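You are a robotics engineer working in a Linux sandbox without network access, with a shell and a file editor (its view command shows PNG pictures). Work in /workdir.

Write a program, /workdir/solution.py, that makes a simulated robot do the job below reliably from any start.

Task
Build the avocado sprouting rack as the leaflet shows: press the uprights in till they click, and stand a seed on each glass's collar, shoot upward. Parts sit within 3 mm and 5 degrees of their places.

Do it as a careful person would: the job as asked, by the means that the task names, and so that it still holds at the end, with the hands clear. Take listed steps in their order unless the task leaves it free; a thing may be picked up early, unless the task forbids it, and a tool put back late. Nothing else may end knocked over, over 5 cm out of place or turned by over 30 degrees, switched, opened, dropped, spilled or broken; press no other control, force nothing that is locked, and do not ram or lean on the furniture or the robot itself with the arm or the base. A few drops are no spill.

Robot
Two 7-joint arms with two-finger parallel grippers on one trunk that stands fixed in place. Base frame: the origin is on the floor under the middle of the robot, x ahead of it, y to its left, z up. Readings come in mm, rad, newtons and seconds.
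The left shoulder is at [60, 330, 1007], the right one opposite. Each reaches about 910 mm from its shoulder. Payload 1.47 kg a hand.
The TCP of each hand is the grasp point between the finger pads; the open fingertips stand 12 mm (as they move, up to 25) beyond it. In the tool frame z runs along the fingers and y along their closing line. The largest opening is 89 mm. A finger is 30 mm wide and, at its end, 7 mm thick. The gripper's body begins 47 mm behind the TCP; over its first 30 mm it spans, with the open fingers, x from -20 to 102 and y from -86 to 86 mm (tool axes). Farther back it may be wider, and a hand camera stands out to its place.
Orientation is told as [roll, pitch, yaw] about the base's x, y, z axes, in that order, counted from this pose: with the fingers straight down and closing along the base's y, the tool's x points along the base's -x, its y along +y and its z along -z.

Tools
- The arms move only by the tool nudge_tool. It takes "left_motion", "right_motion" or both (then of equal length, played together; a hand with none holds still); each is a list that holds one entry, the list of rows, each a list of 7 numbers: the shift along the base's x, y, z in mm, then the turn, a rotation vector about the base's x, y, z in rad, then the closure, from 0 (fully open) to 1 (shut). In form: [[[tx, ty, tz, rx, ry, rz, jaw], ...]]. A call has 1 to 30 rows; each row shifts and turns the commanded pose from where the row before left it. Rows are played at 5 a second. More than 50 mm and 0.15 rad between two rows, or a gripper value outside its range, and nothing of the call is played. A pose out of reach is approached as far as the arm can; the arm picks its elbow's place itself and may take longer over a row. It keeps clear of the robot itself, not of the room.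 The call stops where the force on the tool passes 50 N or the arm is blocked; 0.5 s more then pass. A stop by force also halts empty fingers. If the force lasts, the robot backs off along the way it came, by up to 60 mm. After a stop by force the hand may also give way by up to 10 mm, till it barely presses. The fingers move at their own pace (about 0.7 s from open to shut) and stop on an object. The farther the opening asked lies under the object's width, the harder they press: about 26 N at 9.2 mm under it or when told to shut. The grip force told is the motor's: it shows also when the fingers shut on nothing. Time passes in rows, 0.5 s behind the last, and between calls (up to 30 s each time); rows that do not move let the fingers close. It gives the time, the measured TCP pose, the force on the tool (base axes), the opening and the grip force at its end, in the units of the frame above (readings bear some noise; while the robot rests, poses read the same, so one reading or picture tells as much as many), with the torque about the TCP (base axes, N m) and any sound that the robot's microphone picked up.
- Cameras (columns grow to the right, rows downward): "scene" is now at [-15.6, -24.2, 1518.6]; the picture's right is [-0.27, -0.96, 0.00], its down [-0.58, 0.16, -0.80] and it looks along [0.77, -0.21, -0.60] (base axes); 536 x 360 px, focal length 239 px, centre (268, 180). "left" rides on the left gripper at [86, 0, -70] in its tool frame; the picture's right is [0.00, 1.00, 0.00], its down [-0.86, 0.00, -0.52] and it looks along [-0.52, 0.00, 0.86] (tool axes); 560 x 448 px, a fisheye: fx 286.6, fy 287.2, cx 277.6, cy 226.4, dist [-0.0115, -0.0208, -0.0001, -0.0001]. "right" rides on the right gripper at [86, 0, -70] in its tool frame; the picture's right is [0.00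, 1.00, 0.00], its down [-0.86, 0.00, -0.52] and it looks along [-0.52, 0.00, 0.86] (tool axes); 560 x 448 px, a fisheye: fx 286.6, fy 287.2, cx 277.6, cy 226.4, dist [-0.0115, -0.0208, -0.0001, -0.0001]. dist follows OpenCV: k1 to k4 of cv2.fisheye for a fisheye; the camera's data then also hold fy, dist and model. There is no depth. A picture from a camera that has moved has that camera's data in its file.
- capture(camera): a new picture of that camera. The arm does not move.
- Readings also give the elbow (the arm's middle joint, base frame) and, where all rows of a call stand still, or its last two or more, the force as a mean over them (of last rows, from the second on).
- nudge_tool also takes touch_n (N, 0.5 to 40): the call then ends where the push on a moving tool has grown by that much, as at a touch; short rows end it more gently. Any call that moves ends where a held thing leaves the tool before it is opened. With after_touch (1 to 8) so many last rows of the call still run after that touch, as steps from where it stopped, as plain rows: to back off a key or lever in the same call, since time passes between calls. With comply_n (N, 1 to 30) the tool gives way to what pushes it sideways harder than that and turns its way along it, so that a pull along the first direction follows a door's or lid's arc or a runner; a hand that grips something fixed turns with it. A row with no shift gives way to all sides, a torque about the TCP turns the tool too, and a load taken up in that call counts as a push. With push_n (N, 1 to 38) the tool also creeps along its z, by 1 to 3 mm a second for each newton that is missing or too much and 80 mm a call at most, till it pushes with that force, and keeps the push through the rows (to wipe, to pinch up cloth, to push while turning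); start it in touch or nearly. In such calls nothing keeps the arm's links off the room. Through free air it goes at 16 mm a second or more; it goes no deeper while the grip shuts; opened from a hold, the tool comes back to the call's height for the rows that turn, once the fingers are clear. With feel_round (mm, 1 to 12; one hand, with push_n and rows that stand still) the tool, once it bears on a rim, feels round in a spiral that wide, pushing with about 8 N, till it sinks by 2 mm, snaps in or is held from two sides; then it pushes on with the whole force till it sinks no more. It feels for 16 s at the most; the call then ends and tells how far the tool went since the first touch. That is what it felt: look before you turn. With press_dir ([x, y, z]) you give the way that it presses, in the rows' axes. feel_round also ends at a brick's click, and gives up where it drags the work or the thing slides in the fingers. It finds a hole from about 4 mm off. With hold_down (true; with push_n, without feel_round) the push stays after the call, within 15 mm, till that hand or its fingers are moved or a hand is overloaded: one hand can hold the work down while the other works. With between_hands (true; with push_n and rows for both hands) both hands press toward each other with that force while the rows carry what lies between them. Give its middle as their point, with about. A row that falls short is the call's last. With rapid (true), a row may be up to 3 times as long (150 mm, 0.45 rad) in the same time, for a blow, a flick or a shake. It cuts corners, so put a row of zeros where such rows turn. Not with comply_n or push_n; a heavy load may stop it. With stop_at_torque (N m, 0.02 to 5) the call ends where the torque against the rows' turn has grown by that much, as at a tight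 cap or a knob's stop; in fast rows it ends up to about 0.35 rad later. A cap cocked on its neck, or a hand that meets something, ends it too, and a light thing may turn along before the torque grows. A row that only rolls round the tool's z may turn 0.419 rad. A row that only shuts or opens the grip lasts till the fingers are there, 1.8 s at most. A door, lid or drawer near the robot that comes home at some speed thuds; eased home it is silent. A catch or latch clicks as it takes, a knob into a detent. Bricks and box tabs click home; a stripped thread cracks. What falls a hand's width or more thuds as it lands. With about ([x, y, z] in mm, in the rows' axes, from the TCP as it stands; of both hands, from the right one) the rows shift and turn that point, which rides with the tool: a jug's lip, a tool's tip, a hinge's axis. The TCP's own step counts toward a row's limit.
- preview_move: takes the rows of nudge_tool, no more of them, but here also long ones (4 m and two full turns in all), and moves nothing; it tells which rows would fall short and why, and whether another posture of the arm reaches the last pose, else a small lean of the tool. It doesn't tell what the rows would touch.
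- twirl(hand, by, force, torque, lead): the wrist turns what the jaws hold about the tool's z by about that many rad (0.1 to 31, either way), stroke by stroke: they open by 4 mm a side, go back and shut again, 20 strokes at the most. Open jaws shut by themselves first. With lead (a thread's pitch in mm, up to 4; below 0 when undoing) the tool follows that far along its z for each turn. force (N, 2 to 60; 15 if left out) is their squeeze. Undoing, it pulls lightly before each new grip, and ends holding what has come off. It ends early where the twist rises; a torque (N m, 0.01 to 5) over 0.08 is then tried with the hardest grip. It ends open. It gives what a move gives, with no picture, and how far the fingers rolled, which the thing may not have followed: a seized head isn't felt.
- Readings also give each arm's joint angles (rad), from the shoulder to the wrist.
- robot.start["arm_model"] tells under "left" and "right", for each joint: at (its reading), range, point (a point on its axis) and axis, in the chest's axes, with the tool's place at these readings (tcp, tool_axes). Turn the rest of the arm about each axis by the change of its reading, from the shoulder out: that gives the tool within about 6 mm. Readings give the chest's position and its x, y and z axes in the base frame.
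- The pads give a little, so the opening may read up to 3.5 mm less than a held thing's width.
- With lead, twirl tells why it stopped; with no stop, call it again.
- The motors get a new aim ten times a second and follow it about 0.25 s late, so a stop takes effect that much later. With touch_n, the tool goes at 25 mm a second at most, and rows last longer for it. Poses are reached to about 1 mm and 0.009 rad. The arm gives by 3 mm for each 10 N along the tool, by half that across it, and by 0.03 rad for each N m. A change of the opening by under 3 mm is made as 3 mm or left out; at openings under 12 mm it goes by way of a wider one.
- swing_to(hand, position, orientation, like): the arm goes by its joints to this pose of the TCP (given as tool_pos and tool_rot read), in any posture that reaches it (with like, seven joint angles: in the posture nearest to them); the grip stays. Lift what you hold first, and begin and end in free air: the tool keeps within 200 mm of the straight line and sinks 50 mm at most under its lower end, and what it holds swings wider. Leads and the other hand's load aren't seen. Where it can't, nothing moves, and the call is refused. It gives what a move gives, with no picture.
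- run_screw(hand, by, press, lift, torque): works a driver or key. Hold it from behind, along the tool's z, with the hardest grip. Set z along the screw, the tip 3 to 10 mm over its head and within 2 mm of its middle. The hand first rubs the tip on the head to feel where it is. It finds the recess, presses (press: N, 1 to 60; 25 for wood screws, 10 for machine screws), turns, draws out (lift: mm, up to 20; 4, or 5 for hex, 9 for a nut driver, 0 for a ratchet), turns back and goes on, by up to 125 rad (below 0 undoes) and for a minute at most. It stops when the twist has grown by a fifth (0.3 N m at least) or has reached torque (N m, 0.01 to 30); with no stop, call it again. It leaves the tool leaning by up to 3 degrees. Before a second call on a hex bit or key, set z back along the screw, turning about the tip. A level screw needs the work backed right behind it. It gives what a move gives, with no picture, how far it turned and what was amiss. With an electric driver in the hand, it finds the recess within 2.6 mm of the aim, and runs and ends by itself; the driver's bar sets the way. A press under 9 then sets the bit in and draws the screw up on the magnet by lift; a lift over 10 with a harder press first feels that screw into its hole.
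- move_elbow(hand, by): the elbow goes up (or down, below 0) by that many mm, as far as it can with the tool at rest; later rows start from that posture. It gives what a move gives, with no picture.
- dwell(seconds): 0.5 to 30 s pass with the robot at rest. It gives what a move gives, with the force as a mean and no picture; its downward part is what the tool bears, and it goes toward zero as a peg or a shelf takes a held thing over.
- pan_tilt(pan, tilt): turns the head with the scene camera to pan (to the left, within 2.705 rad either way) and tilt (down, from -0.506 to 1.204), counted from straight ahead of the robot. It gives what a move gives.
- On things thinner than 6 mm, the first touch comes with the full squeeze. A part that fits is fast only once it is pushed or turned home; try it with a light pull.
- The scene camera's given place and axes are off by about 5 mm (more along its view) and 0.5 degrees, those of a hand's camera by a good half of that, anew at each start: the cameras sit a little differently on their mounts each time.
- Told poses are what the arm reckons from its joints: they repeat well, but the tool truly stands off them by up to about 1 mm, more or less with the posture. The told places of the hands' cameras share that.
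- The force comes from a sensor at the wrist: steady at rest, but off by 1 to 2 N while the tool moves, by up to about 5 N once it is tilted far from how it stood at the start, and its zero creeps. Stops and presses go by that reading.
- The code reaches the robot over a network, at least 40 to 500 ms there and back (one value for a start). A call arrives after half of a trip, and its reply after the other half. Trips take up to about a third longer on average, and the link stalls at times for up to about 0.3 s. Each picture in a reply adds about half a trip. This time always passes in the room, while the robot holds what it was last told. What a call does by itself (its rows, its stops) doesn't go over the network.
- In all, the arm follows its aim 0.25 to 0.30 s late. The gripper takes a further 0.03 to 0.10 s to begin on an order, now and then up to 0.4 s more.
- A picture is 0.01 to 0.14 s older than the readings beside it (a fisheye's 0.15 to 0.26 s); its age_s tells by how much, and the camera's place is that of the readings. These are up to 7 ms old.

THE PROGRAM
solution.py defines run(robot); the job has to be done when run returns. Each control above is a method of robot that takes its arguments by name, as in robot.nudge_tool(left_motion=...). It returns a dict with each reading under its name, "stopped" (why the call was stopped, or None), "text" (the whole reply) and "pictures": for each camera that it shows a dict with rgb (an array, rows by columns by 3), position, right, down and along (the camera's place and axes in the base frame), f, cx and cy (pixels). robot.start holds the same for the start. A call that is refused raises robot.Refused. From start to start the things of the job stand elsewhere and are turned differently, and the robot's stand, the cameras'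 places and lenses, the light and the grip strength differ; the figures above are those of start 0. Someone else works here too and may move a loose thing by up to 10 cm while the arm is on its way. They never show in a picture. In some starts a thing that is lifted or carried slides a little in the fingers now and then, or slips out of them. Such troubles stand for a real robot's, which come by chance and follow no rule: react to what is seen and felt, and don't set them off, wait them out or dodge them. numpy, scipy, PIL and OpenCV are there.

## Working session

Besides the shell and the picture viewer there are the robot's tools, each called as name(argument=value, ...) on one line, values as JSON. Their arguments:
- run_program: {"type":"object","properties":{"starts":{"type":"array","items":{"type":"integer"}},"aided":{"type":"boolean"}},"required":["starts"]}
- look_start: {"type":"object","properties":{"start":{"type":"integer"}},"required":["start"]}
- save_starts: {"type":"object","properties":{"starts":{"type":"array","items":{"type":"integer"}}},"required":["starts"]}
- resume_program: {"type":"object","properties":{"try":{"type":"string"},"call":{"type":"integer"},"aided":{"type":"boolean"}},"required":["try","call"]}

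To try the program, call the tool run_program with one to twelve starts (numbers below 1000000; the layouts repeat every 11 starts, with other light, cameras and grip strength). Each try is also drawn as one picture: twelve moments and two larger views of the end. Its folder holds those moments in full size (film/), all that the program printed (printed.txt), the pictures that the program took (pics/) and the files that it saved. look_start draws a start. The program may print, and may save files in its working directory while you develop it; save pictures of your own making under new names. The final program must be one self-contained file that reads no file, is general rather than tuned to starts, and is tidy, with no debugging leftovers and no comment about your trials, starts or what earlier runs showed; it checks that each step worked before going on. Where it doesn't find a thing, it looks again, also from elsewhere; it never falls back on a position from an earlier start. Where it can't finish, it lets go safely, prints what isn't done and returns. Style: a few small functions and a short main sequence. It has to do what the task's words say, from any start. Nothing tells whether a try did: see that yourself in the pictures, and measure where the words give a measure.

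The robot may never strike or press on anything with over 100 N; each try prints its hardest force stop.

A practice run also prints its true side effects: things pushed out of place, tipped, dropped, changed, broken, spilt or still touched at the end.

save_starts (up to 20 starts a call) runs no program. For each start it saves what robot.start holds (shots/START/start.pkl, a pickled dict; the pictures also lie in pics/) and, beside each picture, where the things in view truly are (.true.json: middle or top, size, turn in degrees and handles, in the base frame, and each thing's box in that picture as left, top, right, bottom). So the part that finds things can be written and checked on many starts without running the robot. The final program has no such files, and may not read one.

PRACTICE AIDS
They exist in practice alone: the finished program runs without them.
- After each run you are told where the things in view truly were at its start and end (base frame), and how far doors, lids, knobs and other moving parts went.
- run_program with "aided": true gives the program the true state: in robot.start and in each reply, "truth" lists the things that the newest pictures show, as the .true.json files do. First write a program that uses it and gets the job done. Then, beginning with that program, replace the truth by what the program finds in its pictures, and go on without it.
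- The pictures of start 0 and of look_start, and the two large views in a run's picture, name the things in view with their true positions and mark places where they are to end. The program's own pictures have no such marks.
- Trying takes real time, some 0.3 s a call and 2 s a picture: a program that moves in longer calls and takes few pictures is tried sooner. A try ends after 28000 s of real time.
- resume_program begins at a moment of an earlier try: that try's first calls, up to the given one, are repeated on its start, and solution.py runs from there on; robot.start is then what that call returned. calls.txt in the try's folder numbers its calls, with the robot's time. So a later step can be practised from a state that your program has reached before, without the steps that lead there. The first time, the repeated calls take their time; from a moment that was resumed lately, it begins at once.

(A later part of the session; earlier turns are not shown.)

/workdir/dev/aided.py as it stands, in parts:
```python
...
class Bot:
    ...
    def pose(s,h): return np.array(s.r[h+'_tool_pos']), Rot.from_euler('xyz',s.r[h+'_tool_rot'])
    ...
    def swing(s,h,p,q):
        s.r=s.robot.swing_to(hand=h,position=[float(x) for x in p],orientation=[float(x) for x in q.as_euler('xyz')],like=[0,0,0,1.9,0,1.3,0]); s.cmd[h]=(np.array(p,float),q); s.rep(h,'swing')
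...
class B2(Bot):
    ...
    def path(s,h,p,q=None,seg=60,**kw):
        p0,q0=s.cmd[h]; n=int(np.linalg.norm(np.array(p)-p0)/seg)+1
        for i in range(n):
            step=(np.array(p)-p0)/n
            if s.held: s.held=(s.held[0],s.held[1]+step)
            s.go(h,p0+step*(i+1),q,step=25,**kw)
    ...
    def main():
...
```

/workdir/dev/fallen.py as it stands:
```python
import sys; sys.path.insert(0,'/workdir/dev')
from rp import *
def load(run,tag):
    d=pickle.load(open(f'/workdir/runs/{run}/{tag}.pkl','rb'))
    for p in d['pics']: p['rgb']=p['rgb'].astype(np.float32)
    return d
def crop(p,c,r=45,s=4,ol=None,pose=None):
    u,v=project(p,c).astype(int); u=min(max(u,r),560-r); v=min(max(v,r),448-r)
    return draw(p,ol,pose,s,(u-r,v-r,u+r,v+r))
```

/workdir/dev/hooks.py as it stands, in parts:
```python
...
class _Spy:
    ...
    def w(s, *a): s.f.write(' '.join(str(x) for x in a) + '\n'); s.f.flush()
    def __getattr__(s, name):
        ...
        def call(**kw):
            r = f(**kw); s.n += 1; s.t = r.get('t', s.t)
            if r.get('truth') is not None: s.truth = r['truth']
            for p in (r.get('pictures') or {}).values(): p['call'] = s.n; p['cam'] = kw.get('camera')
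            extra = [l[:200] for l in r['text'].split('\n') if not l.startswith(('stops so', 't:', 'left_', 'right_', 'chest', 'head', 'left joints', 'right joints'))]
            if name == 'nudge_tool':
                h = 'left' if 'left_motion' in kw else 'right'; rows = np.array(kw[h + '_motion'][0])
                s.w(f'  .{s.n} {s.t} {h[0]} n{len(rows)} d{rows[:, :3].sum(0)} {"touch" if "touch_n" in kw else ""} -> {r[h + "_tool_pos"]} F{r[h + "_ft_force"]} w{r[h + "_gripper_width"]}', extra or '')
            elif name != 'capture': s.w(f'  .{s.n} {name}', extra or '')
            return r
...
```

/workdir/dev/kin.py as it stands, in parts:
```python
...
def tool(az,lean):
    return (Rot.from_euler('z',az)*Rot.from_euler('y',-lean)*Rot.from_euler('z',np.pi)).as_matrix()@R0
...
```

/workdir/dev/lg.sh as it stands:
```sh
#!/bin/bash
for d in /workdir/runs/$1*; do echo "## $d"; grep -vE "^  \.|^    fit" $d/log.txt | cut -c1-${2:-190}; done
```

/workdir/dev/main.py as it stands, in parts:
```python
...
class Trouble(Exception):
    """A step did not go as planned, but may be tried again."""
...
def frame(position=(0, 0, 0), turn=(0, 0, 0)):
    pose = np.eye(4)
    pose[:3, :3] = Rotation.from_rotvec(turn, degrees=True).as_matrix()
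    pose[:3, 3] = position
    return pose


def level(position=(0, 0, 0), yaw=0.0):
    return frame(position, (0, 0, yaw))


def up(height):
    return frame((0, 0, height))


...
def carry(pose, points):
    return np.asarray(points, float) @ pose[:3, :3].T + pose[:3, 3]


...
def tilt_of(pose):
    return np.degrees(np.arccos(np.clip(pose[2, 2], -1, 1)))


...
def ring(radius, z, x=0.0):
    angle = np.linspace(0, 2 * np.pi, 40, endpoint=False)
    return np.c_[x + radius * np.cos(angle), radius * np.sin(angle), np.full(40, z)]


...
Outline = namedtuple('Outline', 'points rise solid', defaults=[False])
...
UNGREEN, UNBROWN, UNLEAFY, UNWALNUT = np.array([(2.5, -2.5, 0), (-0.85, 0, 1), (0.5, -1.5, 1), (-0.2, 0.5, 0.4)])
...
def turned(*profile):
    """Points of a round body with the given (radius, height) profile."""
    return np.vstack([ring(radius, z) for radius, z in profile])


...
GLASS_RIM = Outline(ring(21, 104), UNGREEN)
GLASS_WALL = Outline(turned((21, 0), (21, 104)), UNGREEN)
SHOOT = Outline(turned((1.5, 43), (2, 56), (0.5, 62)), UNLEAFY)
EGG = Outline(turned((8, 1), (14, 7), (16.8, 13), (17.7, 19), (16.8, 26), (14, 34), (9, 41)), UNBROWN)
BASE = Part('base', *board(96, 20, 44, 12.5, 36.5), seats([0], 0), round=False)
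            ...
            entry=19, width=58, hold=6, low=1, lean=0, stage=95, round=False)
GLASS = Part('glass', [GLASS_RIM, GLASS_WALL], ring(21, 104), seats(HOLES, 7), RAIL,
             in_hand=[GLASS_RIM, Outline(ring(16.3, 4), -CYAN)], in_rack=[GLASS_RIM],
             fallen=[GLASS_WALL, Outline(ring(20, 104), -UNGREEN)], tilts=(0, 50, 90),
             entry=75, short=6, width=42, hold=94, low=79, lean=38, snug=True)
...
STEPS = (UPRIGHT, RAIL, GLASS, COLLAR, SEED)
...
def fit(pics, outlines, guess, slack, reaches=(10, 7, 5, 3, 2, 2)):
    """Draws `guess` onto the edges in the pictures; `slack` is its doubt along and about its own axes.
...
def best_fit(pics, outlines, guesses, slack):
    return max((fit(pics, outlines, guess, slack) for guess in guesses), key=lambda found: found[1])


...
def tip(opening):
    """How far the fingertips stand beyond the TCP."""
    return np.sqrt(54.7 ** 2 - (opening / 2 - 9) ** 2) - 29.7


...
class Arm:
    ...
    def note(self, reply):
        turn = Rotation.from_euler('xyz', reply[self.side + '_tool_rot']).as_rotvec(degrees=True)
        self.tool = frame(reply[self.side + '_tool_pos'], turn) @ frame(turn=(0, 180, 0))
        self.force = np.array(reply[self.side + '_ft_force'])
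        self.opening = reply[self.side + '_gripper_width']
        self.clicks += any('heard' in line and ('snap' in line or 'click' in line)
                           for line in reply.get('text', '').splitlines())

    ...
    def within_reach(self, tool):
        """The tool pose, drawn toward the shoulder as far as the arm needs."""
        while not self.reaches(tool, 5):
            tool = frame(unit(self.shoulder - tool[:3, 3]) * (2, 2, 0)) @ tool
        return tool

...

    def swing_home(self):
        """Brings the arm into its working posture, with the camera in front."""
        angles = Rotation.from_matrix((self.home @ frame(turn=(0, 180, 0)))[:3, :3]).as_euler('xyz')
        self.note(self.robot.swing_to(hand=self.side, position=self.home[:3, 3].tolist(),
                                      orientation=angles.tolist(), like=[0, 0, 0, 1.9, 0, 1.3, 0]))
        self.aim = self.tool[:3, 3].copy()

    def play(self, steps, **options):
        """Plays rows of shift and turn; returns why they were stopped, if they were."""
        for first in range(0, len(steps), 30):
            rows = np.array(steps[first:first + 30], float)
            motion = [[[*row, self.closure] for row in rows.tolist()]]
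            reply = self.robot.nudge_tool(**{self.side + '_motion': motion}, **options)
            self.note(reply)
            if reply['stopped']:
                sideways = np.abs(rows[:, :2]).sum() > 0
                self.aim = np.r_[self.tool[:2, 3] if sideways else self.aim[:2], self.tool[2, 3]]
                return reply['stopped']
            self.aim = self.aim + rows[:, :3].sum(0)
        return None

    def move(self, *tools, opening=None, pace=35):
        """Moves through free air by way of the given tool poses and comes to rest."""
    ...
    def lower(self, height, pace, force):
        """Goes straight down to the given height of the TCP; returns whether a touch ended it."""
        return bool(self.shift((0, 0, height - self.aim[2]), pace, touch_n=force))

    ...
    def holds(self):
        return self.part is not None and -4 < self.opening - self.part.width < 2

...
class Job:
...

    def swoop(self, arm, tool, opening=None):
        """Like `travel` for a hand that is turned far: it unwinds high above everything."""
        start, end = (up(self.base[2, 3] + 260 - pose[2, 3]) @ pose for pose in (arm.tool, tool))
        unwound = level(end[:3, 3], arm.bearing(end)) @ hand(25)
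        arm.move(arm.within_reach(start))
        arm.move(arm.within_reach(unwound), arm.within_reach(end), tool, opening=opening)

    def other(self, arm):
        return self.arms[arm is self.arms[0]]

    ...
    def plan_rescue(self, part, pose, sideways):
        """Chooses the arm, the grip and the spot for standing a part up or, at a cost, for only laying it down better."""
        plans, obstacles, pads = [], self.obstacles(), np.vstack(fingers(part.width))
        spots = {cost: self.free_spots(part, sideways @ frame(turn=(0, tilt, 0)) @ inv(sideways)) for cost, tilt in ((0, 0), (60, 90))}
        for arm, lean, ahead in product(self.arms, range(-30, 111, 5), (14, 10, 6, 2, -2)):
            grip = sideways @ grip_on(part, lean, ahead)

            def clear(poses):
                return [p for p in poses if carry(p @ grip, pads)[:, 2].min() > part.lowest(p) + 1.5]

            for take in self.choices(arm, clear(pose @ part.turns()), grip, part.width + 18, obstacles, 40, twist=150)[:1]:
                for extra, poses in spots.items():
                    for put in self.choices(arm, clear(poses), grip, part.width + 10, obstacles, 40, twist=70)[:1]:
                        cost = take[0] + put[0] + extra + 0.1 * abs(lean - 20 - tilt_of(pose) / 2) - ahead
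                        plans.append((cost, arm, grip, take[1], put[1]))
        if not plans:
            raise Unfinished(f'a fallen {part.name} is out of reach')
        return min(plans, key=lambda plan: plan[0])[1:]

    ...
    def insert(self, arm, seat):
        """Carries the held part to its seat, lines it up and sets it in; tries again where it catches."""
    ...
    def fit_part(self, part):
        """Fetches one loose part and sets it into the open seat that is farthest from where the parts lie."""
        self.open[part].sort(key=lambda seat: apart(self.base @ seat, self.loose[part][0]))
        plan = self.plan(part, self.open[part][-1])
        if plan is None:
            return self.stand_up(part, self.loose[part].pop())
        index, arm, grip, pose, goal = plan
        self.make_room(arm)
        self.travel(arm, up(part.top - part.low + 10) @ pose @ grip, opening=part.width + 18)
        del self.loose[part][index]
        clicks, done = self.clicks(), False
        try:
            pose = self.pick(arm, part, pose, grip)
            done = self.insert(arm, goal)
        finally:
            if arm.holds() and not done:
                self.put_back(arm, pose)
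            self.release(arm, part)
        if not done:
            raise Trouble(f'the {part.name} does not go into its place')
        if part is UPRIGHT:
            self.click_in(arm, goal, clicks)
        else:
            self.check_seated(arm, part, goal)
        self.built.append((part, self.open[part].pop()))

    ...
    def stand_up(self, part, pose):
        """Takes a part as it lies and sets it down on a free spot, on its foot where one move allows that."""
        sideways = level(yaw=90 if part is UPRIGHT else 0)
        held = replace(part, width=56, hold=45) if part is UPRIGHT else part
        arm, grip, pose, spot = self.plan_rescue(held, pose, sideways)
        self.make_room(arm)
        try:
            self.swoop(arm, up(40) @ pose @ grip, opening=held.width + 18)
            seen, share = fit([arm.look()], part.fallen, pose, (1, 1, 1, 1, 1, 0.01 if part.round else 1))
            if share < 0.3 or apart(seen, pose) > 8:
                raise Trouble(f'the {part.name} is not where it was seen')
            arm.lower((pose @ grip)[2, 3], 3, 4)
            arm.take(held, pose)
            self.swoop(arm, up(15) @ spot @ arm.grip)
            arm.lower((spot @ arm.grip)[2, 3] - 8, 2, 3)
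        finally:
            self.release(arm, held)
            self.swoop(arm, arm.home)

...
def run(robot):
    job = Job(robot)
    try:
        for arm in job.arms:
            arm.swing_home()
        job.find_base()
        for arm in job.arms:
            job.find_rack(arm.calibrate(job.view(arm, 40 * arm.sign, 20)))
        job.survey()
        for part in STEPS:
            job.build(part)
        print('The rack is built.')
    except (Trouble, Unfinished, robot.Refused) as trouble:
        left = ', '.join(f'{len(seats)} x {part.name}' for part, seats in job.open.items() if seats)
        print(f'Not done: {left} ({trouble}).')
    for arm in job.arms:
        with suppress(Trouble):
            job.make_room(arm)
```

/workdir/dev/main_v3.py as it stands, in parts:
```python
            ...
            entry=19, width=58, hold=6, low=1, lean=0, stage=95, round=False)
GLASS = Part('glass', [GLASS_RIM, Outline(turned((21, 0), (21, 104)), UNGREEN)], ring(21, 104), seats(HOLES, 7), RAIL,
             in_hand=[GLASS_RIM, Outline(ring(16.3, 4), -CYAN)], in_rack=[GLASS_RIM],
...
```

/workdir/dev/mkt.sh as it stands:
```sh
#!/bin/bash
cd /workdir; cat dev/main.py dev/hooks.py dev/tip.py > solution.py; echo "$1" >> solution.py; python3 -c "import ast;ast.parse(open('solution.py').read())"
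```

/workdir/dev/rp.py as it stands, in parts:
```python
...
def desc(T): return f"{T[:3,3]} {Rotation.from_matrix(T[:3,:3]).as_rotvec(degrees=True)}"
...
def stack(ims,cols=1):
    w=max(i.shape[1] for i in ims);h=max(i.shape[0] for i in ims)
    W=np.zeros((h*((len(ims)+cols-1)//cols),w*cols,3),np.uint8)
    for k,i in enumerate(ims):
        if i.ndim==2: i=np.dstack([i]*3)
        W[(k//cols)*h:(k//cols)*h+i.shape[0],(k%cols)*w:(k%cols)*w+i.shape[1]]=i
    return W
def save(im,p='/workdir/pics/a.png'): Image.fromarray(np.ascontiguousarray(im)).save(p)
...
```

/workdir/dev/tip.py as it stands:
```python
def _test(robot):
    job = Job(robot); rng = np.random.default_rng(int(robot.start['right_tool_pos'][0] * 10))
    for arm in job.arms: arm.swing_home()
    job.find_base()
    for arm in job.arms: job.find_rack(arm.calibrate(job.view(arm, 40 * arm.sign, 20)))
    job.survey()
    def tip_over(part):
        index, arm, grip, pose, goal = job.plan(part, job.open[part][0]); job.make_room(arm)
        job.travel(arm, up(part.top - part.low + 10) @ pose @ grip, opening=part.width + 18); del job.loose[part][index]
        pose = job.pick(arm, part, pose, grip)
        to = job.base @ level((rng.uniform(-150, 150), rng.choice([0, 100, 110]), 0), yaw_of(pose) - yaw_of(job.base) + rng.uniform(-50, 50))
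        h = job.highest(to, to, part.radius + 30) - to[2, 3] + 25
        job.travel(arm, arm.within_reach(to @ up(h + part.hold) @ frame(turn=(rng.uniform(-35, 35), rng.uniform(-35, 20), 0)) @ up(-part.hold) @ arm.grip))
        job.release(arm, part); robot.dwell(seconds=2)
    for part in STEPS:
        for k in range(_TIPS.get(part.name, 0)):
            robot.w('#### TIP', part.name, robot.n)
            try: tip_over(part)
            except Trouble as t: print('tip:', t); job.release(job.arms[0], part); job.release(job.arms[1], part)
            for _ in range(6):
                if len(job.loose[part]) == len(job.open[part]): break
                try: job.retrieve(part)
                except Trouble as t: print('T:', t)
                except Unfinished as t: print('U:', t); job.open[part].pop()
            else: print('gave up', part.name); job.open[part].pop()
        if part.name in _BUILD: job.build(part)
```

```bash
cd /workdir; cat > dev/sk.py <<'E'
import sys,time; sys.path.insert(0,'/workdir/dev')
from fallen import *
P={p.name:p for p in (BASE,*STEPS)}
def seekdata(run,n):
    d=pickle.load(open(glob.glob(f'/workdir/runs/{run}*/seek{n}.pkl')[0],'rb'))
    for p in d['pics']: p['rgb']=p['rgb'].astype(np.float32)
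    d['part']=P[d['part']]; return d
class FakeArm(Arm):
    def __init__(s,side): s.side,s.sign=side,1 if side=='left' else -1; s.shoulder=np.array([60,330*s.sign,1007.])
def fakejob(d):
    j=Job.__new__(Job); j.arms=[FakeArm('left'),FakeArm('right')]; j.base=d['base']; j.loose={P[k]:v for k,v in d['loose'].items()}; j.built=[(P[k],s) for k,s in d['built']]; return j
E
ls runs/026*/seek*; cat > /tmp/c4.py <<'E'
import sys; sys.path.insert(0,'/workdir/dev')
from sk import *
ims=[]
for n in (118,139):
    d=seekdata('026',n); part=d['part']; c=carry(d['pose'],(0,0,52))
    ims+=[crop(p,c,62,4,part.fallen,d['pose']) for p in d['pics']]
    for P_ in (d['pose'],d['pose']@up(104)@frame(turn=(180,0,0))):
        print([round(fit(d['pics'],[o],P_,[.01]*6,[2])[1],2) for o in part.fallen])
save(stack(ims,3))
d=seekdata('026',53); j=fakejob(d); print(desc(d['pose']), d['pose'][:3,2])
E
python3 /tmp/c4.py
```

```text
runs/026_start11/seek118.pkl
runs/026_start11/seek307.pkl
runs/026_start11/seek325.pkl
runs/026_start11/seek341.pkl
runs/026_start11/seek359.pkl
runs/026_start11/seek36.pkl
runs/026_start11/seek53.pkl
[np.float64(0.58), np.float64(0.4)]
[np.float64(0.57), np.float64(0.07)]Traceback (most recent call last):
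  File "/tmp/c4.py", line 5, in <module>
    d=seekdata('026',n); part=d['part']; c=carry(d['pose'],(0,0,52))
  File "/workdir/dev/sk.py", line 5, in seekdata
    d=pickle.load(open(glob.glob(f'/workdir/runs/{run}*/seek{n}.pkl')[0],'rb'))
                       ~~~~~~~~~~~~~~~~~~~~~~~~~~~~~~~~~~~~~~~~~~~~~~^^^
IndexError: list index out of range
```

View /workdir/pics/a.png

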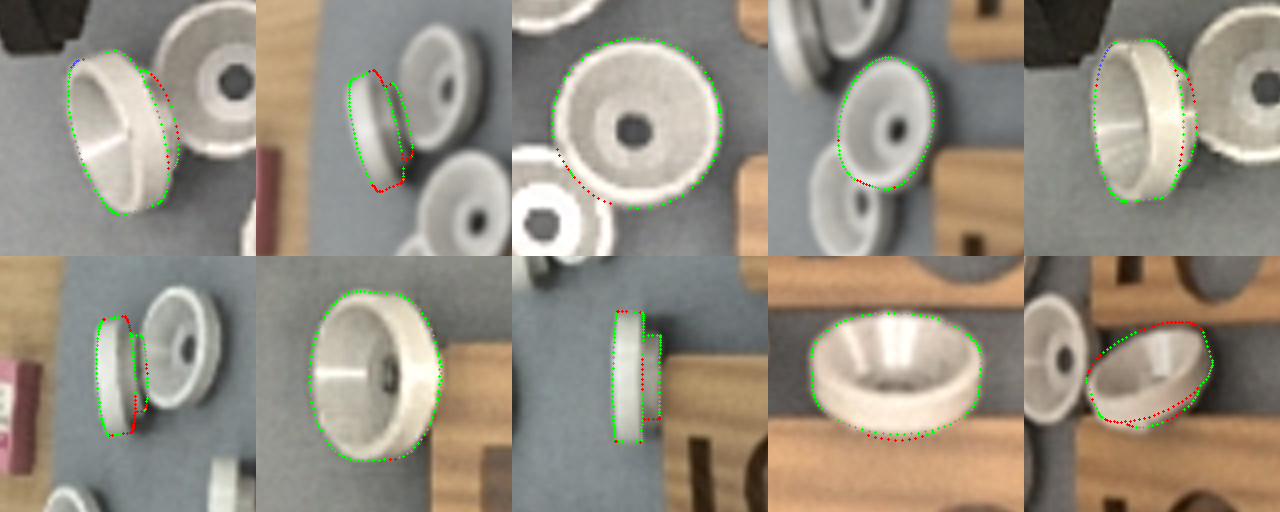

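```bash
cd /workdir; sed -i 's/for n in (118,139)/for n in (118,)/' /tmp/c4.py; python3 /tmp/c4.py
```

```text
[np.float64(0.58), np.float64(0.4)]
[np.float64(0.57), np.float64(0.07)]
[786.2 -11.9 761.7] [ 18.1 122.8 118.9] [ 0.2  1.  -0. ]
```

View /workdir/pics/a.png

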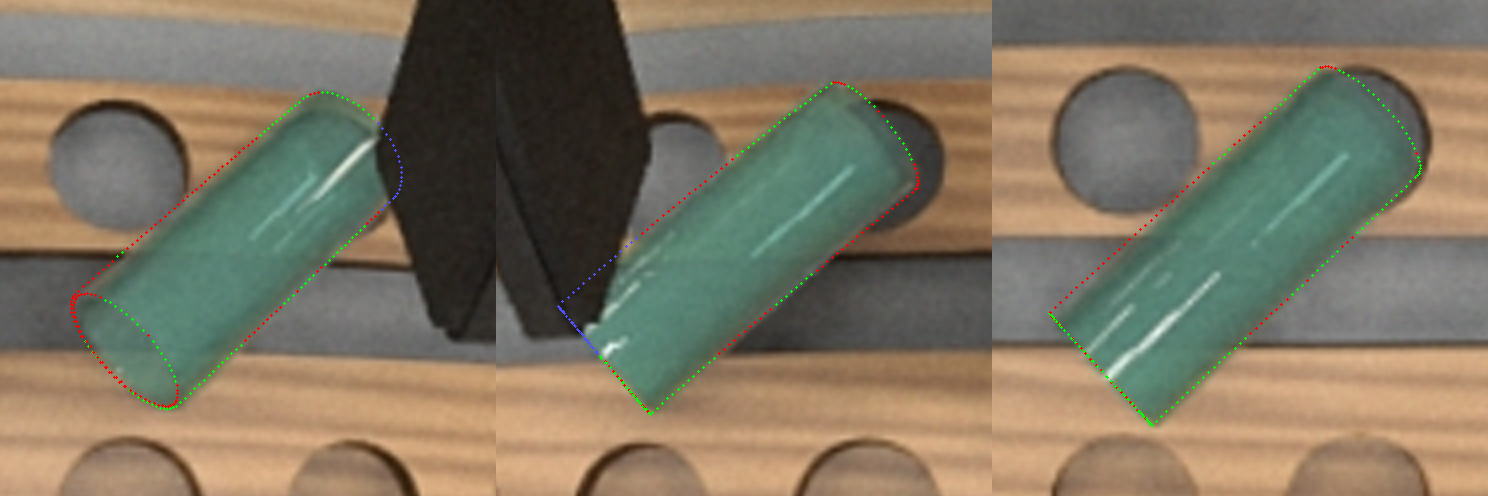

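```bash
cd /workdir; cat > /tmp/c5.py <<'E'
import sys; sys.path.insert(0,'/workdir/dev')
from sk import *
cases=[]
d=seekdata('026',118); cases.append((d['pics'],d['pose'],np.array([623,-66,790.]),83))
for r in ('023_start11','023_start13'):
    d=load(r,'after_upright')
    for t in d['truth']:
        if t['name']=='sprouting glass' and t['tilt']>45:
            c=np.array(t['centre'],float); pics=d['pics'][:2]
            ol=[Outline(turned((19.5,2),(19.5,104)),UNGREEN),Outline(ring(19,104),-UNGREEN)]
            Pz,sh=best_fit(pics,ol,[frame(c)@level(yaw=y)@frame(turn=(t['tilt'],0,0))@up(-52) for y in range(0,360,8)],(2,2,2,3,3,.01)); cases.append((pics,Pz,c,t['tilt']))
for r in (18,18.5,19,19.5,20,21):
  for z0,z1 in ((0,104),(2,104),(4,104),(2,103)):
    ol=[Outline(turned((r,z0),(r,z1)),UNGREEN),Outline(ring(min(r,19),104),-UNGREEN)]; out=''
    for pics,P0,c,tl in cases:
        Q,sh=fit(pics,ol,P0,(10,10,10,15,15,.01)); out+=f" | {sh:.2f} {fit(pics,ol[:1],Q,[.01]*6,[2])[1]:.2f} {carry(Q,(0,0,52))-c} {tilt_of(Q)-tl:.0f}"
    print(r,z0,z1,out)
E
python3 /tmp/c5.py
```

```text
18 0 104  | 0.60 0.68 [1.1 0.1 2.1] -2 | 0.69 0.74 [ 3.  -0.3 25.8] -6 | 0.69 0.87 [ 2.2 -0.7 17.8] 7
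18 2 104  | 0.55 0.59 [1.  0.6 3.5] -1 | 0.69 0.76 [ 2.9 -0.1 23.9] -6 | 0.76 0.94 [ 2.2 -2.5 18.7] 5
18 4 104  | 0.51 0.56 [1.  0.4 3.1] -1 | 0.74 0.84 [ 2.7  0.3 21.4] -6 | 0.74 0.96 [ 2.4 -4.4 20.7] 3
18 2 103  | 0.53 0.55 [1.4 0.4 4.3] -0 | 0.70 0.77 [ 2.8  0.5 23.8] -4 | 0.76 0.94 [ 2.3 -2.8 20.8] 5
18.5 0 104  | 0.68 0.77 [1.3 0.2 1.4] -2 | 0.70 0.78 [1.9 1.7 7.6] -6 | 0.75 0.95 [ 1.7  0.7 11.2] 5
18.5 2 104  | 0.62 0.71 [1.1 0.7 2.7] -1 | 0.71 0.78 [ 2.2  1.1 12.6] -6 | 0.76 0.96 [ 1.8 -1.2 12.9] 3
18.5 4 104  | 0.59 0.67 [1.2 0.3 1.9] -2 | 0.74 0.82 [ 2.4  0.5 17.4] -6 | 0.76 0.97 [ 2.  -3.3 15.3] 1
18.5 2 103  | 0.58 0.63 [1.5 0.4 3.4] -0 | 0.71 0.78 [ 2.2  1.5 14.3] -4 | 0.77 0.97 [ 1.9 -1.5 15.1] 3
19 0 104  | 0.72 0.83 [1.5 0.3 0.7] -2 | 0.74 0.79 [1.6 1.7 6.1] -6 | 0.76 0.95 [1.4 2.  5.5] 3
19 2 104  | 0.68 0.78 [1.3 0.8 2. ] -1 | 0.76 0.82 [1.9 1.2 9.7] -6 | 0.75 0.96 [ 1.5 -0.2  8.4] 1
19 4 104  | 0.64 0.72 [1.4 0.5 1. ] -1 | 0.71 0.78 [ 2.1  0.9 12.2] -6 | 0.79 0.99 [ 1.7 -2.4 11.6] -0
19 2 103  | 0.64 0.71 [1.7 0.6 2.8] 0 | 0.74 0.81 [ 1.9  1.7 10.3] -4 | 0.78 0.99 [ 1.6 -0.5 10.9] 2
19.5 0 104  | 0.71 0.82 [1.6 0.5 0.5] -2 | 0.74 0.80 [1.3 1.9 2.6] -6 | 0.78 0.98 [1.  3.  1.3] 2
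19.5 2 104  | 0.71 0.82 [1.4 0.9 1.5] -1 | 0.72 0.78 [1.5 1.6 5.5] -6 | 0.79 0.99 [1.2 0.8 4.5] 0
19.5 4 104  | 0.64 0.72 [1.4 0.7 1. ] -1 | 0.72 0.77 [1.9 1.2 8.8] -6 | 0.77 0.95 [ 1.4 -1.3  7.5] -1
19.5 2 103  | 0.71 0.81 [1.8 0.6 2.2] 0 | 0.70 0.77 [1.5 2.1 5.4] -4 | 0.78 0.98 [1.3 0.5 7. ] 1
20 0 104  | 0.71 0.83 [1.6 0.6 0.5] -2 | 0.68 0.72 [ 1.   2.3 -1.8] -6 | 0.78 0.99 [ 0.7  3.8 -2.1] 1
20 2 104  | 0.71 0.81 [1.5 1.  1.5] -1 | 0.65 0.71 [1.5 1.8 2.7] -6 | 0.78 0.97 [0.9 1.8 0.7] -1
20 4 104  | 0.63 0.72 [1.5 1.  1.5] -1 | 0.63 0.65 [1.9 1.6 5.3] -6 | 0.75 0.90 [ 1.1 -0.3  3.7] -2
20 2 103  | 0.70 0.79 [1.8 0.7 1.9] -0 | 0.66 0.71 [1.5 2.4 2.6] -4 | 0.75 0.95 [1.  1.6 2.8] -0
21 0 104  | 0.54 0.58 [ 1.3  0.  -0.9] -2 | 0.58 0.55 [ 1.   2.9 -7.4] -6 | 0.73 0.81 [ 0.1  5.8 -9.8] -1
21 2 104  | 0.56 0.61 [1.1 0.7 0.5] -2 | 0.53 0.53 [ 1.1  3.1 -8. ] -6 | 0.60 0.69 [ 0.3  3.7 -7.8] -3
21 4 104  | 0.50 0.54 [1.  0.8 0.8] -1 | 0.47 0.49 [2.7 1.7 5.7] -6 | 0.51 0.61 [ 0.4  1.7 -6.5] -4
21 2 103  | 0.54 0.58 [1.5 0.2 0.5] -2 | 0.51 0.51 [ 1.3  3.3 -5. ] -4 | 0.58 0.63 [ 0.2  3.8 -8.9] -3
```

```bash
cd /workdir; cat > dev/ed.py <<'E'
class Ed:
    def __init__(s,f='/workdir/dev/main.py'): s.f=f; s.s=open(f).read()
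    def rep(s,a,b):
        assert s.s.count(a)==1,(s.s.count(a),a); s.s=s.s.replace(a,b)
    def between(s,a,b,new):
        i=s.s.index(a); j=s.s.index(b,i); s.s=s.s[:i]+new+s.s[j:]
    def save(s): open(s.f,'w').write(s.s)
E
python3 - <<'E'
import sys; sys.path.insert(0,'/workdir/dev'); from ed import Ed
e=Ed()
e.rep("GLASS_WALL = Outline(turned((21, 0), (21, 104)), UNGREEN)\n","")
e.rep("[GLASS_RIM, GLASS_WALL]","[GLASS_RIM, Outline(turned((21, 0), (21, 104)), UNGREEN)]")
e.rep("fallen=[GLASS_WALL, Outline(ring(20, 104), -UNGREEN)]","fallen=[Outline(turned((19.7, 0), (19.7, 104)), UNGREEN), Outline(ring(19, 104), -UNGREEN)]")
e.between("    def swing_home(self):","    def play(",'''    def swing(self, tool):
        """Goes by its joints to a tool pose, in the posture nearest to the working one, with the camera in front."""
        angles = Rotation.from_matrix((tool @ frame(turn=(0, 180, 0)))[:3, :3]).as_euler('xyz')
        try:
            self.note(self.robot.swing_to(hand=self.side, position=tool[:3, 3].tolist(),
                                          orientation=angles.tolist(), like=[0, 0, 0, 1.9, 0, 1.3, 0]))
        except self.robot.Refused as refusal:
            raise Trouble(f'the {self.side} arm cannot swing to its aim') from refusal
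        self.aim = self.tool[:3, 3].copy()

''')
e.between("    def swoop(","    def other(",'''    def swoop(self, arm, tool, opening=None):
        """Like `travel`, for a hand that has to turn far: it swings round high above everything."""
        start, end = (arm.within_reach(up(self.base[2, 3] + 260 - pose[2, 3]) @ pose) for pose in (arm.tool, tool))
        arm.move(arm.within_reach(up(np.clip(start[2, 3] - arm.tool[2, 3], 0, 90)) @ arm.tool), start)
        arm.swing(end)
        arm.move(tool, opening=opening)

''')
e.rep('''            arm.lower((spot @ arm.grip)[2, 3] - 8, 2, 3)
        finally:
''','''        finally:
            if arm.holds():
                arm.lower((spot @ arm.grip)[2, 3] - 8, 2, 3)
''')
e.rep("arm.swing_home()","arm.swing(arm.home)")
e.rep("+ 0.1 * abs(lean - 20 - tilt_of(pose) / 2) - ahead","+ 0.1 * abs(lean - 20 - tilt_of(pose) / 2) - ahead + 0.03 * put[1][0, 3]")
e.save()
e=Ed('/workdir/dev/tip.py'); e.rep("arm.swing_home()","arm.swing(arm.home)"); e.rep("rng.choice([0, 100, 110])","rng.choice([10, 40, 70])"); e.rep("rng.uniform(-35, 20), 0)","rng.uniform(-10, 10), 0)")
e.rep("        if part.name in _BUILD","        if part.name in _BUILD") ; e.save()
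e=Ed('/workdir/dev/hooks.py'); e.rep("""w{r[h + "_gripper_width"]}', extra or '')""","""w{r[h + "_gripper_width"]} j{r[h + "_joint angles"]}', extra or '')"""); e.rep("""s.w(f'  .{s.n} {name}', extra or '')""","""s.w(f'  .{s.n} {name}', r.get(kw.get('hand', '') + '_joint angles', ''), extra or '')"""); e.save()
E
dev/mkt.sh "_TIPS=dict(upright=2,glass=3); _BUILD=()"
```

```text
(no output)
```

run_program(starts=[12], aided=true)

```text
start 12: the program ran to its end; ended at 1267 s after 277 calls; force stops 0; side effects: sr glass3 broken; picture: runs/027_start12/film.png
truly, at the start (base frame, mm): rack base middle [705.0, -77.0, 764.0], turned -87.0 degrees; sprouting glass middle [687.0, 163.0, 806.0], turned -87.0 degrees; sprouting glass middle [683.0, 242.0, 806.0], turned -87.0 degrees; sprouting glass middle [767.0, 167.0, 806.0], turned -87.0 degrees; sprouting glass middle [763.0, 247.0, 806.0], turned -87.0 degrees; rack rail middle [595.0, -83.0, 760.0], turned -87.0 degrees; seed collar middle [608.0, -317.0, 763.0], turned -87.0 degrees; sprouted seed middle [763.0, -309.0, 785.0], turned -87.0 degrees; seed collar middle [612.0, -402.0, 763.0], turned -87.0 degrees; sprouted seed middle [767.0, -379.0, 785.0], turned -37.0 degrees; seed collar middle [690.0, -313.0, 763.0], turned -87.0 degrees; sprouted seed middle [831.0, -305.0, 785.0], turned 13.0 degrees; seed collar middle [694.0, -398.0, 763.0], turned -87.0 degrees; sprouted seed middle [835.0, -375.0, 785.0], turned 63.0 degrees; rack upright middle [586.0, 229.0, 800.0], turned -87.0 degrees; rack upright middle [590.0, 165.0, 800.0], turned -87.0 degrees
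truly, at the end (base frame, mm): rack base middle [705.0, -77.0, 764.0], turned -87.0 degrees; sprouting glass middle [687.0, 163.0, 806.0], turned -87.0 degrees; sprouting glass middle [800.0, -181.0, 806.0], turned -133.0 degrees; sprouting glass middle [743.0, 32.0, 795.0], turned -86.0 degrees; sprouting glass middle [-8332.0, 6757.0, -59982.0], turned 65.0 degrees; rack rail middle [595.0, -83.0, 760.0], turned -87.0 degrees; seed collar middle [608.0, -317.0, 763.0], turned -87.0 degrees; sprouted seed middle [763.0, -309.0, 785.0], turned -87.0 degrees; seed collar middle [612.0, -402.0, 763.0], turned -87.0 degrees; sprouted seed middle [767.0, -379.0, 785.0], turned -37.0 degrees; seed collar middle [690.0, -313.0, 763.0], turned -87.0 degrees; sprouted seed middle [831.0, -305.0, 785.0], turned 13.0 degrees; seed collar middle [694.0, -398.0, 763.0], turned -87.0 degrees; sprouted seed middle [835.0, -375.0, 785.0], turned 63.0 degrees; rack upright middle [794.0, -71.0, 794.0], turned -117.0 degrees; rack upright middle [723.0, -156.0, 780.0], turned -179.0 degrees
[41] U: a fallen upright is out of reach
[171] U: a fallen glass is out of reach
[179] tip: the left arm was kept from its aim
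[184] T: the left arm was kept from its aim
[238] U: a fallen glass is out of reach
[270] T: the left arm cannot swing to its aim
[276] U: a fallen glass is out of reach
```

```bash
cd /workdir; r=$(ls runs | tail -1); dev/lg.sh $r 130 | grep -vE "^SURVEY|^BEAR|^PLAN|^PICK|^STANDING False" | head -60
```

```text
## /workdir/runs/027_start12
#### TIP upright 18
MATCHES 0.34[ 741. -296.  795.]t7 0.33[ 554. -249.  848.]t38 0.28[ 753. -279.  858.]t15
MATCHES 0.71[ 721. -157.  780.]t93 0.32[834.  18. 860.]t5 0.31[619. -37. 835.]t166
SOUGHT upright call 41 cpu 198 err [-1.7  0.3 -0.1] tilt 92.6/90 true [723.0, -157.0, 780.0] yaw -174.0
PRINT U: a fallen upright is out of reach
#### TIP upright 41
MATCHES 0.84[ 644. -184.  806.]t6 0.70[ 721. -157.  779.]t92 0.48[498. -30. 785.]t13
SOUGHT upright call 57 cpu 287 err [-1.5  0.5  0.6] tilt 6.1/6 true [645.0, -184.0, 805.0] yaw -117.0
RESCUE right L 30 take lean 27 askew 49 put [793.  -71.4 753.4] tilt 0 askew 44 cpu 287
LOWER False -9.7 [-0.7  0.1  0.4] None
LOWER True 0.0 [-0.9  0.2  0.8] err [-1.2 -0.4 -0. ] tilt 0.1/0 true [794.0, -71.0, 795.0] yaw -117.0
MATCHES 0.90[792. -71. 795.]t1 0.54[878.  76. 820.]t167 0.49[ 661. -170.  832.]t34
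SOUGHT upright call 78 cpu 380 err [-1.9  0.4  0.7] tilt 0.7/0 true [794.0, -71.0, 794.0] yaw -117.0
STANDING True
#### TIP glass 78
MATCHES 0.47[661.  31. 829.]t2 0.40[661.  31. 834.]t178 0.33[685. 183. 834.]t85
MATCHES 0.48[662.  34. 826.]t3 0.36[658.  59. 840.]t139 0.36[ 514. -104.  817.]t80
MATCHES 0.54[663.  30. 827.]t1 0.38[642. 227. 767.]t87 0.32[596. 220. 864.]t88
MATCHES 0.36[ 623. -383.  857.]t87 0.35[ 649. -200.  814.]t94 0.24[ 789. -399.  799.]t41
MATCHES 0.48[663.  30. 828.]t1 0.28[680. -46. 810.]t32 0.23[714.  70. 873.]t56
MATCHES 0.37[ 693. -194.  864.]t86 0.29[702. -79. 769.]t86 0.27[ 812. -346.  821.]t43
MATCHES 0.19[725. 214. 860.]t66 0.18[764. 225. 844.]t84 0.13[686. 202. 851.]t106
MATCHES 0.35[ 692. -586.  817.]t4 0.31[ 663. -432.  868.]t65 0.21[ 685. -569.  828.]t73
SOUGHT glass call 144 cpu 1000 err [-1.3  0.2  1.1] tilt 1.0/0 true [664.0, 30.0, 826.0] yaw -116.0
RESCUE right L 20 take lean 20 askew 1 put [ 798.7 -181.3  753.4] tilt 0 askew 2 cpu 1003
LOWER False -9.1 [-1.2  0.7  0.5] None
LOWER True 1.0 [-0.8  0.6  0.8] err [-0.8 -0.1  1.4] tilt 0.2/1 true [799.0, -180.0, 806.0] yaw -133.0
MATCHES 0.48[ 799. -182.  808.]t1 0.37[ 674. -191.  845.]t93 0.37[ 673. -165.  846.]t87
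MATCHES 0.62[ 798. -181.  807.]t179 0.62[ 798. -181.  807.]t179 0.36[ 815. -206.  817.]t139
SOUGHT glass call 171 cpu 1167 err [-2.5  0.4  1.2] tilt 179.2/0 true [800.0, -181.0, 806.0] yaw -133.0
PRINT U: a fallen glass is out of reach
#### TIP glass 171
PRINT tip: the left arm was kept from its aim
PRINT T: the left arm was kept from its aim
MATCHES 0.28[ 559. -583.  856.]t53 0.22[ 557. -614.  861.]t52 0.20[ 252. -352.  869.]t127
MATCHES 0.63[ 798. -180.  807.]t179 0.63[ 798. -180.  807.]t1 0.39[ 826. -193.  815.]t140
MATCHES 0.30[590. 220. 853.]t88 0.07[812. 169. 783.]t86 0.04[728. 165. 851.]t93
MATCHES 0.54[ 799. -181.  807.]t179 0.35[ 622. -383.  855.]t87 0.32[ 778. -204.  872.]t52
MATCHES 0.29[701.  31. 822.]t3 0.26[807. -96. 873.]t64 0.26[650. -20. 814.]t56
MATCHES 0.45[ 799. -181.  810.]t179 0.32[771. -79. 770.]t88 0.32[ 694. -197.  865.]t70
MATCHES 0.22[665. 300. 863.]t69 0.17[723. 168. 867.]t71 0.17[732. 205. 874.]t66
MATCHES 0.32[ 661. -431.  863.]t65 0.25[ 698. -463.  889.]t53 0.25[ 801. -360.  866.]t179
SOUGHT glass call 238 cpu 1821 err [-2.5  0.9  1.4] tilt 179.0/0 true [800.0, -181.0, 806.0] yaw -133.0
PRINT U: a fallen glass is out of reach
#### TIP glass 238
MATCHES 0.79[757.  33. 793.]t69 0.79[757.  32. 793.]t69 0.35[650. 215. 799.]t42
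SOUGHT glass call 255 cpu 1903 err [-1.2  0.5  0.6] tilt 68.8/111 true [758.0, 32.0, 792.0] yaw -70.0
RESCUE left L 55 take lean -14 askew 148 put [787.2  38.4 753.4] tilt 0 askew 5 cpu 1905
LOWER False -8.3 [-0.4  0.2 -0.1] None
LOWER False -10.3 [-0.4  0.1 -0.9] err [-1.4 -0.4  0.9] tilt 68.8/111 true [759.0, 33.0, 817.0] yaw -71.0
PRINT T: the left arm cannot swing to its aim
MATCHES 0.70[742.  33. 796.]t89 0.70[742.  33. 796.]t90 0.41[690.  30. 809.]t70
SOUGHT glass call 276 cpu 1954 err [-1.4  0.6  1.1] tilt 89.3/90 true [743.0, 32.0, 795.0] yaw -86.0
PRINT U: a fallen glass is out of reach
```

```bash
cd /workdir; grep -E "^  \.(17[2-9]|18[0-4]|25[7-9]|26[0-9]|270) " runs/027*/log.txt | sed 's/F\[[^]]*\]//; s/left hand out of reach, approached as far as the arm can: //' | cut -c1-260; grep -E "^  \." runs/027*/log.txt | grep " l n" | grep -o "j\[.*\]" | awk 'NR%4==1' | head -20 | cut -c1-70; cat dev/kin.py | head -40
```

```text
  .172 782.5 r n17 d[-183.2 -387.7   16.7]  -> [399.4, -468.6, 1019.0]  w60.0 j[-0.014, -0.543, -0.347, 2.407, -0.131, 1.091, -0.279] 
  .173 786.7 l n17 d[ 351.2 -221.  -124.9]  -> [751.5, 248.5, 895.0]  w60.0 j[2.637, -0.651, -2.506, 1.782, -1.054, 0.215, 0.693] 
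  .175 788.3 l n3 d[ 0.1 -0.9 -6. ]  -> [751.3, 247.7, 888.9]  w60.0 j[2.651, -0.66, -2.524, 1.778, -1.073, 0.206, 0.714] 
  .176 790.4 l n6 d[  0.    0.  -28.9] touch -> [751.2, 247.5, 859.5]  w60.0 j[2.623, -0.744, -2.492, 1.745, -1.299, 0.22, 0.888] 
  .178 792.4 l n1 d[0. 0. 0.]  -> [751.0, 247.6, 860.2]  w42.0 j[2.623, -0.744, -2.491, 1.745, -1.299, 0.22, 0.887] 
  .179 796.2 l n20 d[ -98.8 -355.1   44.1]  -> [651.4, -104.5, 984.1]  w42.0 j[3.06, -1.234, -1.55, 1.468, -2.005, 1.461, 1.808] ['row 15 (row 15: joint 1 at its end (1 is at the shoulder); short by 4.0 mm and 0.0 rad)']
  .180 797.4 l n1 d[0. 0. 0.]  -> [652.4, -103.6, 984.7]  w52.0 j[3.06, -1.23, -1.552, 1.466, -2.004, 1.459, 1.808] ['heard: thud']
  .181 798.3 l n3 d[ 0.  0. 45.]  -> [653.8, -102.2, 992.6]  w52.0 j[3.06, -1.19, -1.578, 1.454, -1.96, 1.435, 1.806] ['row 1 (row 1: joint 1 at its end (1 is at the shoulder); short by 7.0 mm and 0.0 rad)']
  .182 799.2 r n1 d[0. 0. 0.]  -> [399.2, -468.9, 1019.2]  w60.0 j[-0.014, -0.543, -0.349, 2.405, -0.133, 1.091, -0.281] ['heard: crash']
  .183 800.5 r n3 d[ 0.  0. 45.]  -> [399.3, -468.3, 1064.6]  w60.0 j[-0.01, -0.55, -0.328, 2.283, -0.12, 1.22, -0.276] 
  .184 805.9 l n23 d[-251.4  574.5   -9.1]  -> [401.5, 472.3, 983.2]  w60.0 j[1.29, -1.606, -0.918, 2.363, -1.204, 1.892, 0.572] 
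  .257 swing_to [-0.066, 1.141, 1.524, 0.862, -1.34, 1.583, -2.19] 
  .258 1219.9 l n7 d[   0.4   -0.1 -156.3]  -> [716.0, 29.6, 856.7]  w60.0 j[-0.22, 1.332, 1.436, 1.18, -1.461, 1.337, -2.042] 
  .260 1223.7 l n14 d[  0.    0.  -39.9] touch -> [716.0, 30.0, 817.9]  w60.0 j[-0.225, 1.372, 1.386, 1.203, -1.482, 1.271, -2.023] 
  .261 1225.6 l n1 d[0. 0. 0.]  -> [716.0, 30.0, 818.1]  w42.0 j[-0.225, 1.372, 1.386, 1.203, -1.482, 1.271, -2.023] 
  .262 1228.1 l n9 d[  0.5   0.2 196.2]  -> [716.6, 30.3, 1013.5]  w42.0 j[-0.049, 1.126, 1.48, 0.838, -1.306, 1.574, -2.203] 
  .263 1235.0 l n30 d[  0.    0.  -59.5] touch -> [716.7, 30.5, 953.4]  w42.0 j[-0.155, 1.203, 1.489, 1.031, -1.358, 1.477, -2.121] 
  .264 1241.7 l n30 d[  0.    0.  -59.5] touch -> [716.7, 30.5, 893.4]  w42.0 j[-0.204, 1.279, 1.456, 1.136, -1.414, 1.384, -2.07] 
  .265 1247.5 l n25 d[  0.    0.  -49.6] touch -> [716.8, 30.1, 843.4]  w42.0 j[-0.222, 1.349, 1.422, 1.183, -1.47, 1.318, -2.039] 
  .266 1248.6 l n1 d[0. 0. 0.]  -> [716.9, 30.1, 843.7]  w52.4 j[-0.222, 1.347, 1.422, 1.183, -1.47, 1.318, -2.039] 
  .267 1249.9 l n3 d[ 0.  0. 45.]  -> [716.5, 30.0, 889.1]  w52.4 j[-0.206, 1.279, 1.445, 1.143, -1.41, 1.374, -2.066] 
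  .268 1251.8 l n6 d[  0.4  -0.1 123.7]  -> [716.5, 30.3, 1012.2]  w52.4 j[-0.051, 1.134, 1.496, 0.841, -1.323, 1.581, -2.199] 
  .269 swing_to [-0.499, -0.503, 0.056, 2.424, 0.12, 1.065, -0.494] 
  .270 1256.0 l n3 d[ 0.1 -0.3  7. ]  -> [399.7, 469.7, 1020.5]  w52.4 j[-0.497, -0.508, 0.059, 2.407, 0.112, 1.086, -0.497] 
j[0.232, 0.684, 0.604, 1.223, -0.848, 1.028, 1.056]
j[-0.394, 0.251, 0.99, 1.911, -0.763, 0.759, 1.065]
j[0.016, 0.394, 0.091, 2.215, -0.183, -0.164, 0.101]
j[-0.056, 0.347, 0.52, 2.105, -0.04, -0.058, -0.236]
j[0.588, -0.777, -0.784, 2.372, -0.538, 1.232, 0.072]
j[0.623, -0.799, -0.803, 2.374, -0.571, 1.239, 0.098]
j[0.682, -0.85, -0.833, 2.37, -0.62, 1.272, 0.143]
j[0.691, -0.852, -0.836, 2.365, -0.627, 1.281, 0.148]
j[2.623, -0.744, -2.491, 1.745, -1.299, 0.22, 0.887]
j[1.29, -1.606, -0.918, 2.363, -1.204, 1.892, 0.572]
j[1.335, -1.552, -0.841, 2.281, -1.133, 1.937, 0.588]
j[0.48, -0.717, -0.719, 2.388, -0.456, 1.18, 0.007]
j[0.471, -0.702, -0.714, 2.382, -0.443, 1.178, -0.017]
j[0.571, 0.686, -0.312, 1.731, 0.799, 0.084, -0.555]
j[1.215, 0.693, -0.871, 1.4, 0.272, 0.799, 0.501]
j[-0.22, 1.332, 1.436, 1.18, -1.461, 1.337, -2.042]
j[-0.155, 1.203, 1.489, 1.031, -1.358, 1.477, -2.121]
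j[-0.206, 1.279, 1.445, 1.143, -1.41, 1.374, -2.066]
j[-0.152, 0.449, 0.653, 1.611, -0.733, 0.777, 0.874]
import numpy as np, pickle
from scipy.spatial.transform import Rotation as Rot
from scipy.optimize import least_squares
S=pickle.load(open('/workdir/shots/0/start.pkl','rb'))
R0=np.diag([-1.,1,-1])
def fk(h,q):
    m=S['arm_model'][h]; R=np.eye(3); t=np.zeros(3); pts=[]
    for a,p,at,qq in zip(m['axis'],m['point'],m['at'],q):
        a=np.array(a)/np.linalg.norm(a); p=np.array(p)
        pts.append(R@p+t+[0,0,1007])
        Q=Rot.from_rotvec(a*(qq-at)).as_matrix()
        t=t+R@(p-Q@p); R=R@Q
    return R@np.array(m['tcp'])+t+[0,0,1007], R@np.array(m['tool_axes']).T, pts
def tool(az,lean):
    return (Rot.from_euler('z',az)*Rot.from_euler('y',-lean)*Rot.from_euler('z',np.pi)).as_matrix()@R0
def wristdist(h,p,R):
    sh=np.array([60,330 if h=='left' else -330,1007.])
    c=np.array(p)-246.8*R[:,2]; d=c-sh; ax=d@R[:,2]; rad=np.linalg.norm(d-ax*R[:,2])
    return np.hypot(ax,rad-76)
if __name__=='__main__':
    m=S['arm_model']['left']; P=np.array(m['point']); print([np.linalg.norm(P[i+1]-P[i]) for i in range(6)], np.linalg.norm(P[3]-P[0]))
    for name,h,p in [('slotR','left',(715,-228,830)),('slotR','right',(715,-228,830)),('slotL','left',(705,72,830)),('up','right',(594,242,830)),('up2','right',(594,306,830)),('hole4','left',(714,-183,860)),('hole3','left',(711,-113,860)),('hole1','right',(695,98,880)),('farglass','left',(775,160,850)),('farseed','right',(837,-378,780)),('farseed','right',(829,-259,780)),('rail','right',(585,-6,760)),('railon','right',(695,-7,840)),('railon','left',(710,-78,840))]:
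        sh=np.array([60,330 if h=='left' else -330]); az=np.arctan2(p[1]-sh[1],p[0]-sh[0])
        print(name,h,'az %.0f'%np.degrees(az),'radial',[int(wristdist(h,p,tool(az,np.radians(l)))) for l in (0,10,20,30,40,50,60)],'az0',[int(wristdist(h,p,tool(0,np.radians(l)))) for l in (0,10,20,30,40,50,60)],'az90',[int(wristdist(h,p,tool(np.sign(az)*np.pi/2,np.radians(l)))) for l in (0,10,20,30,40,50,60)])
```

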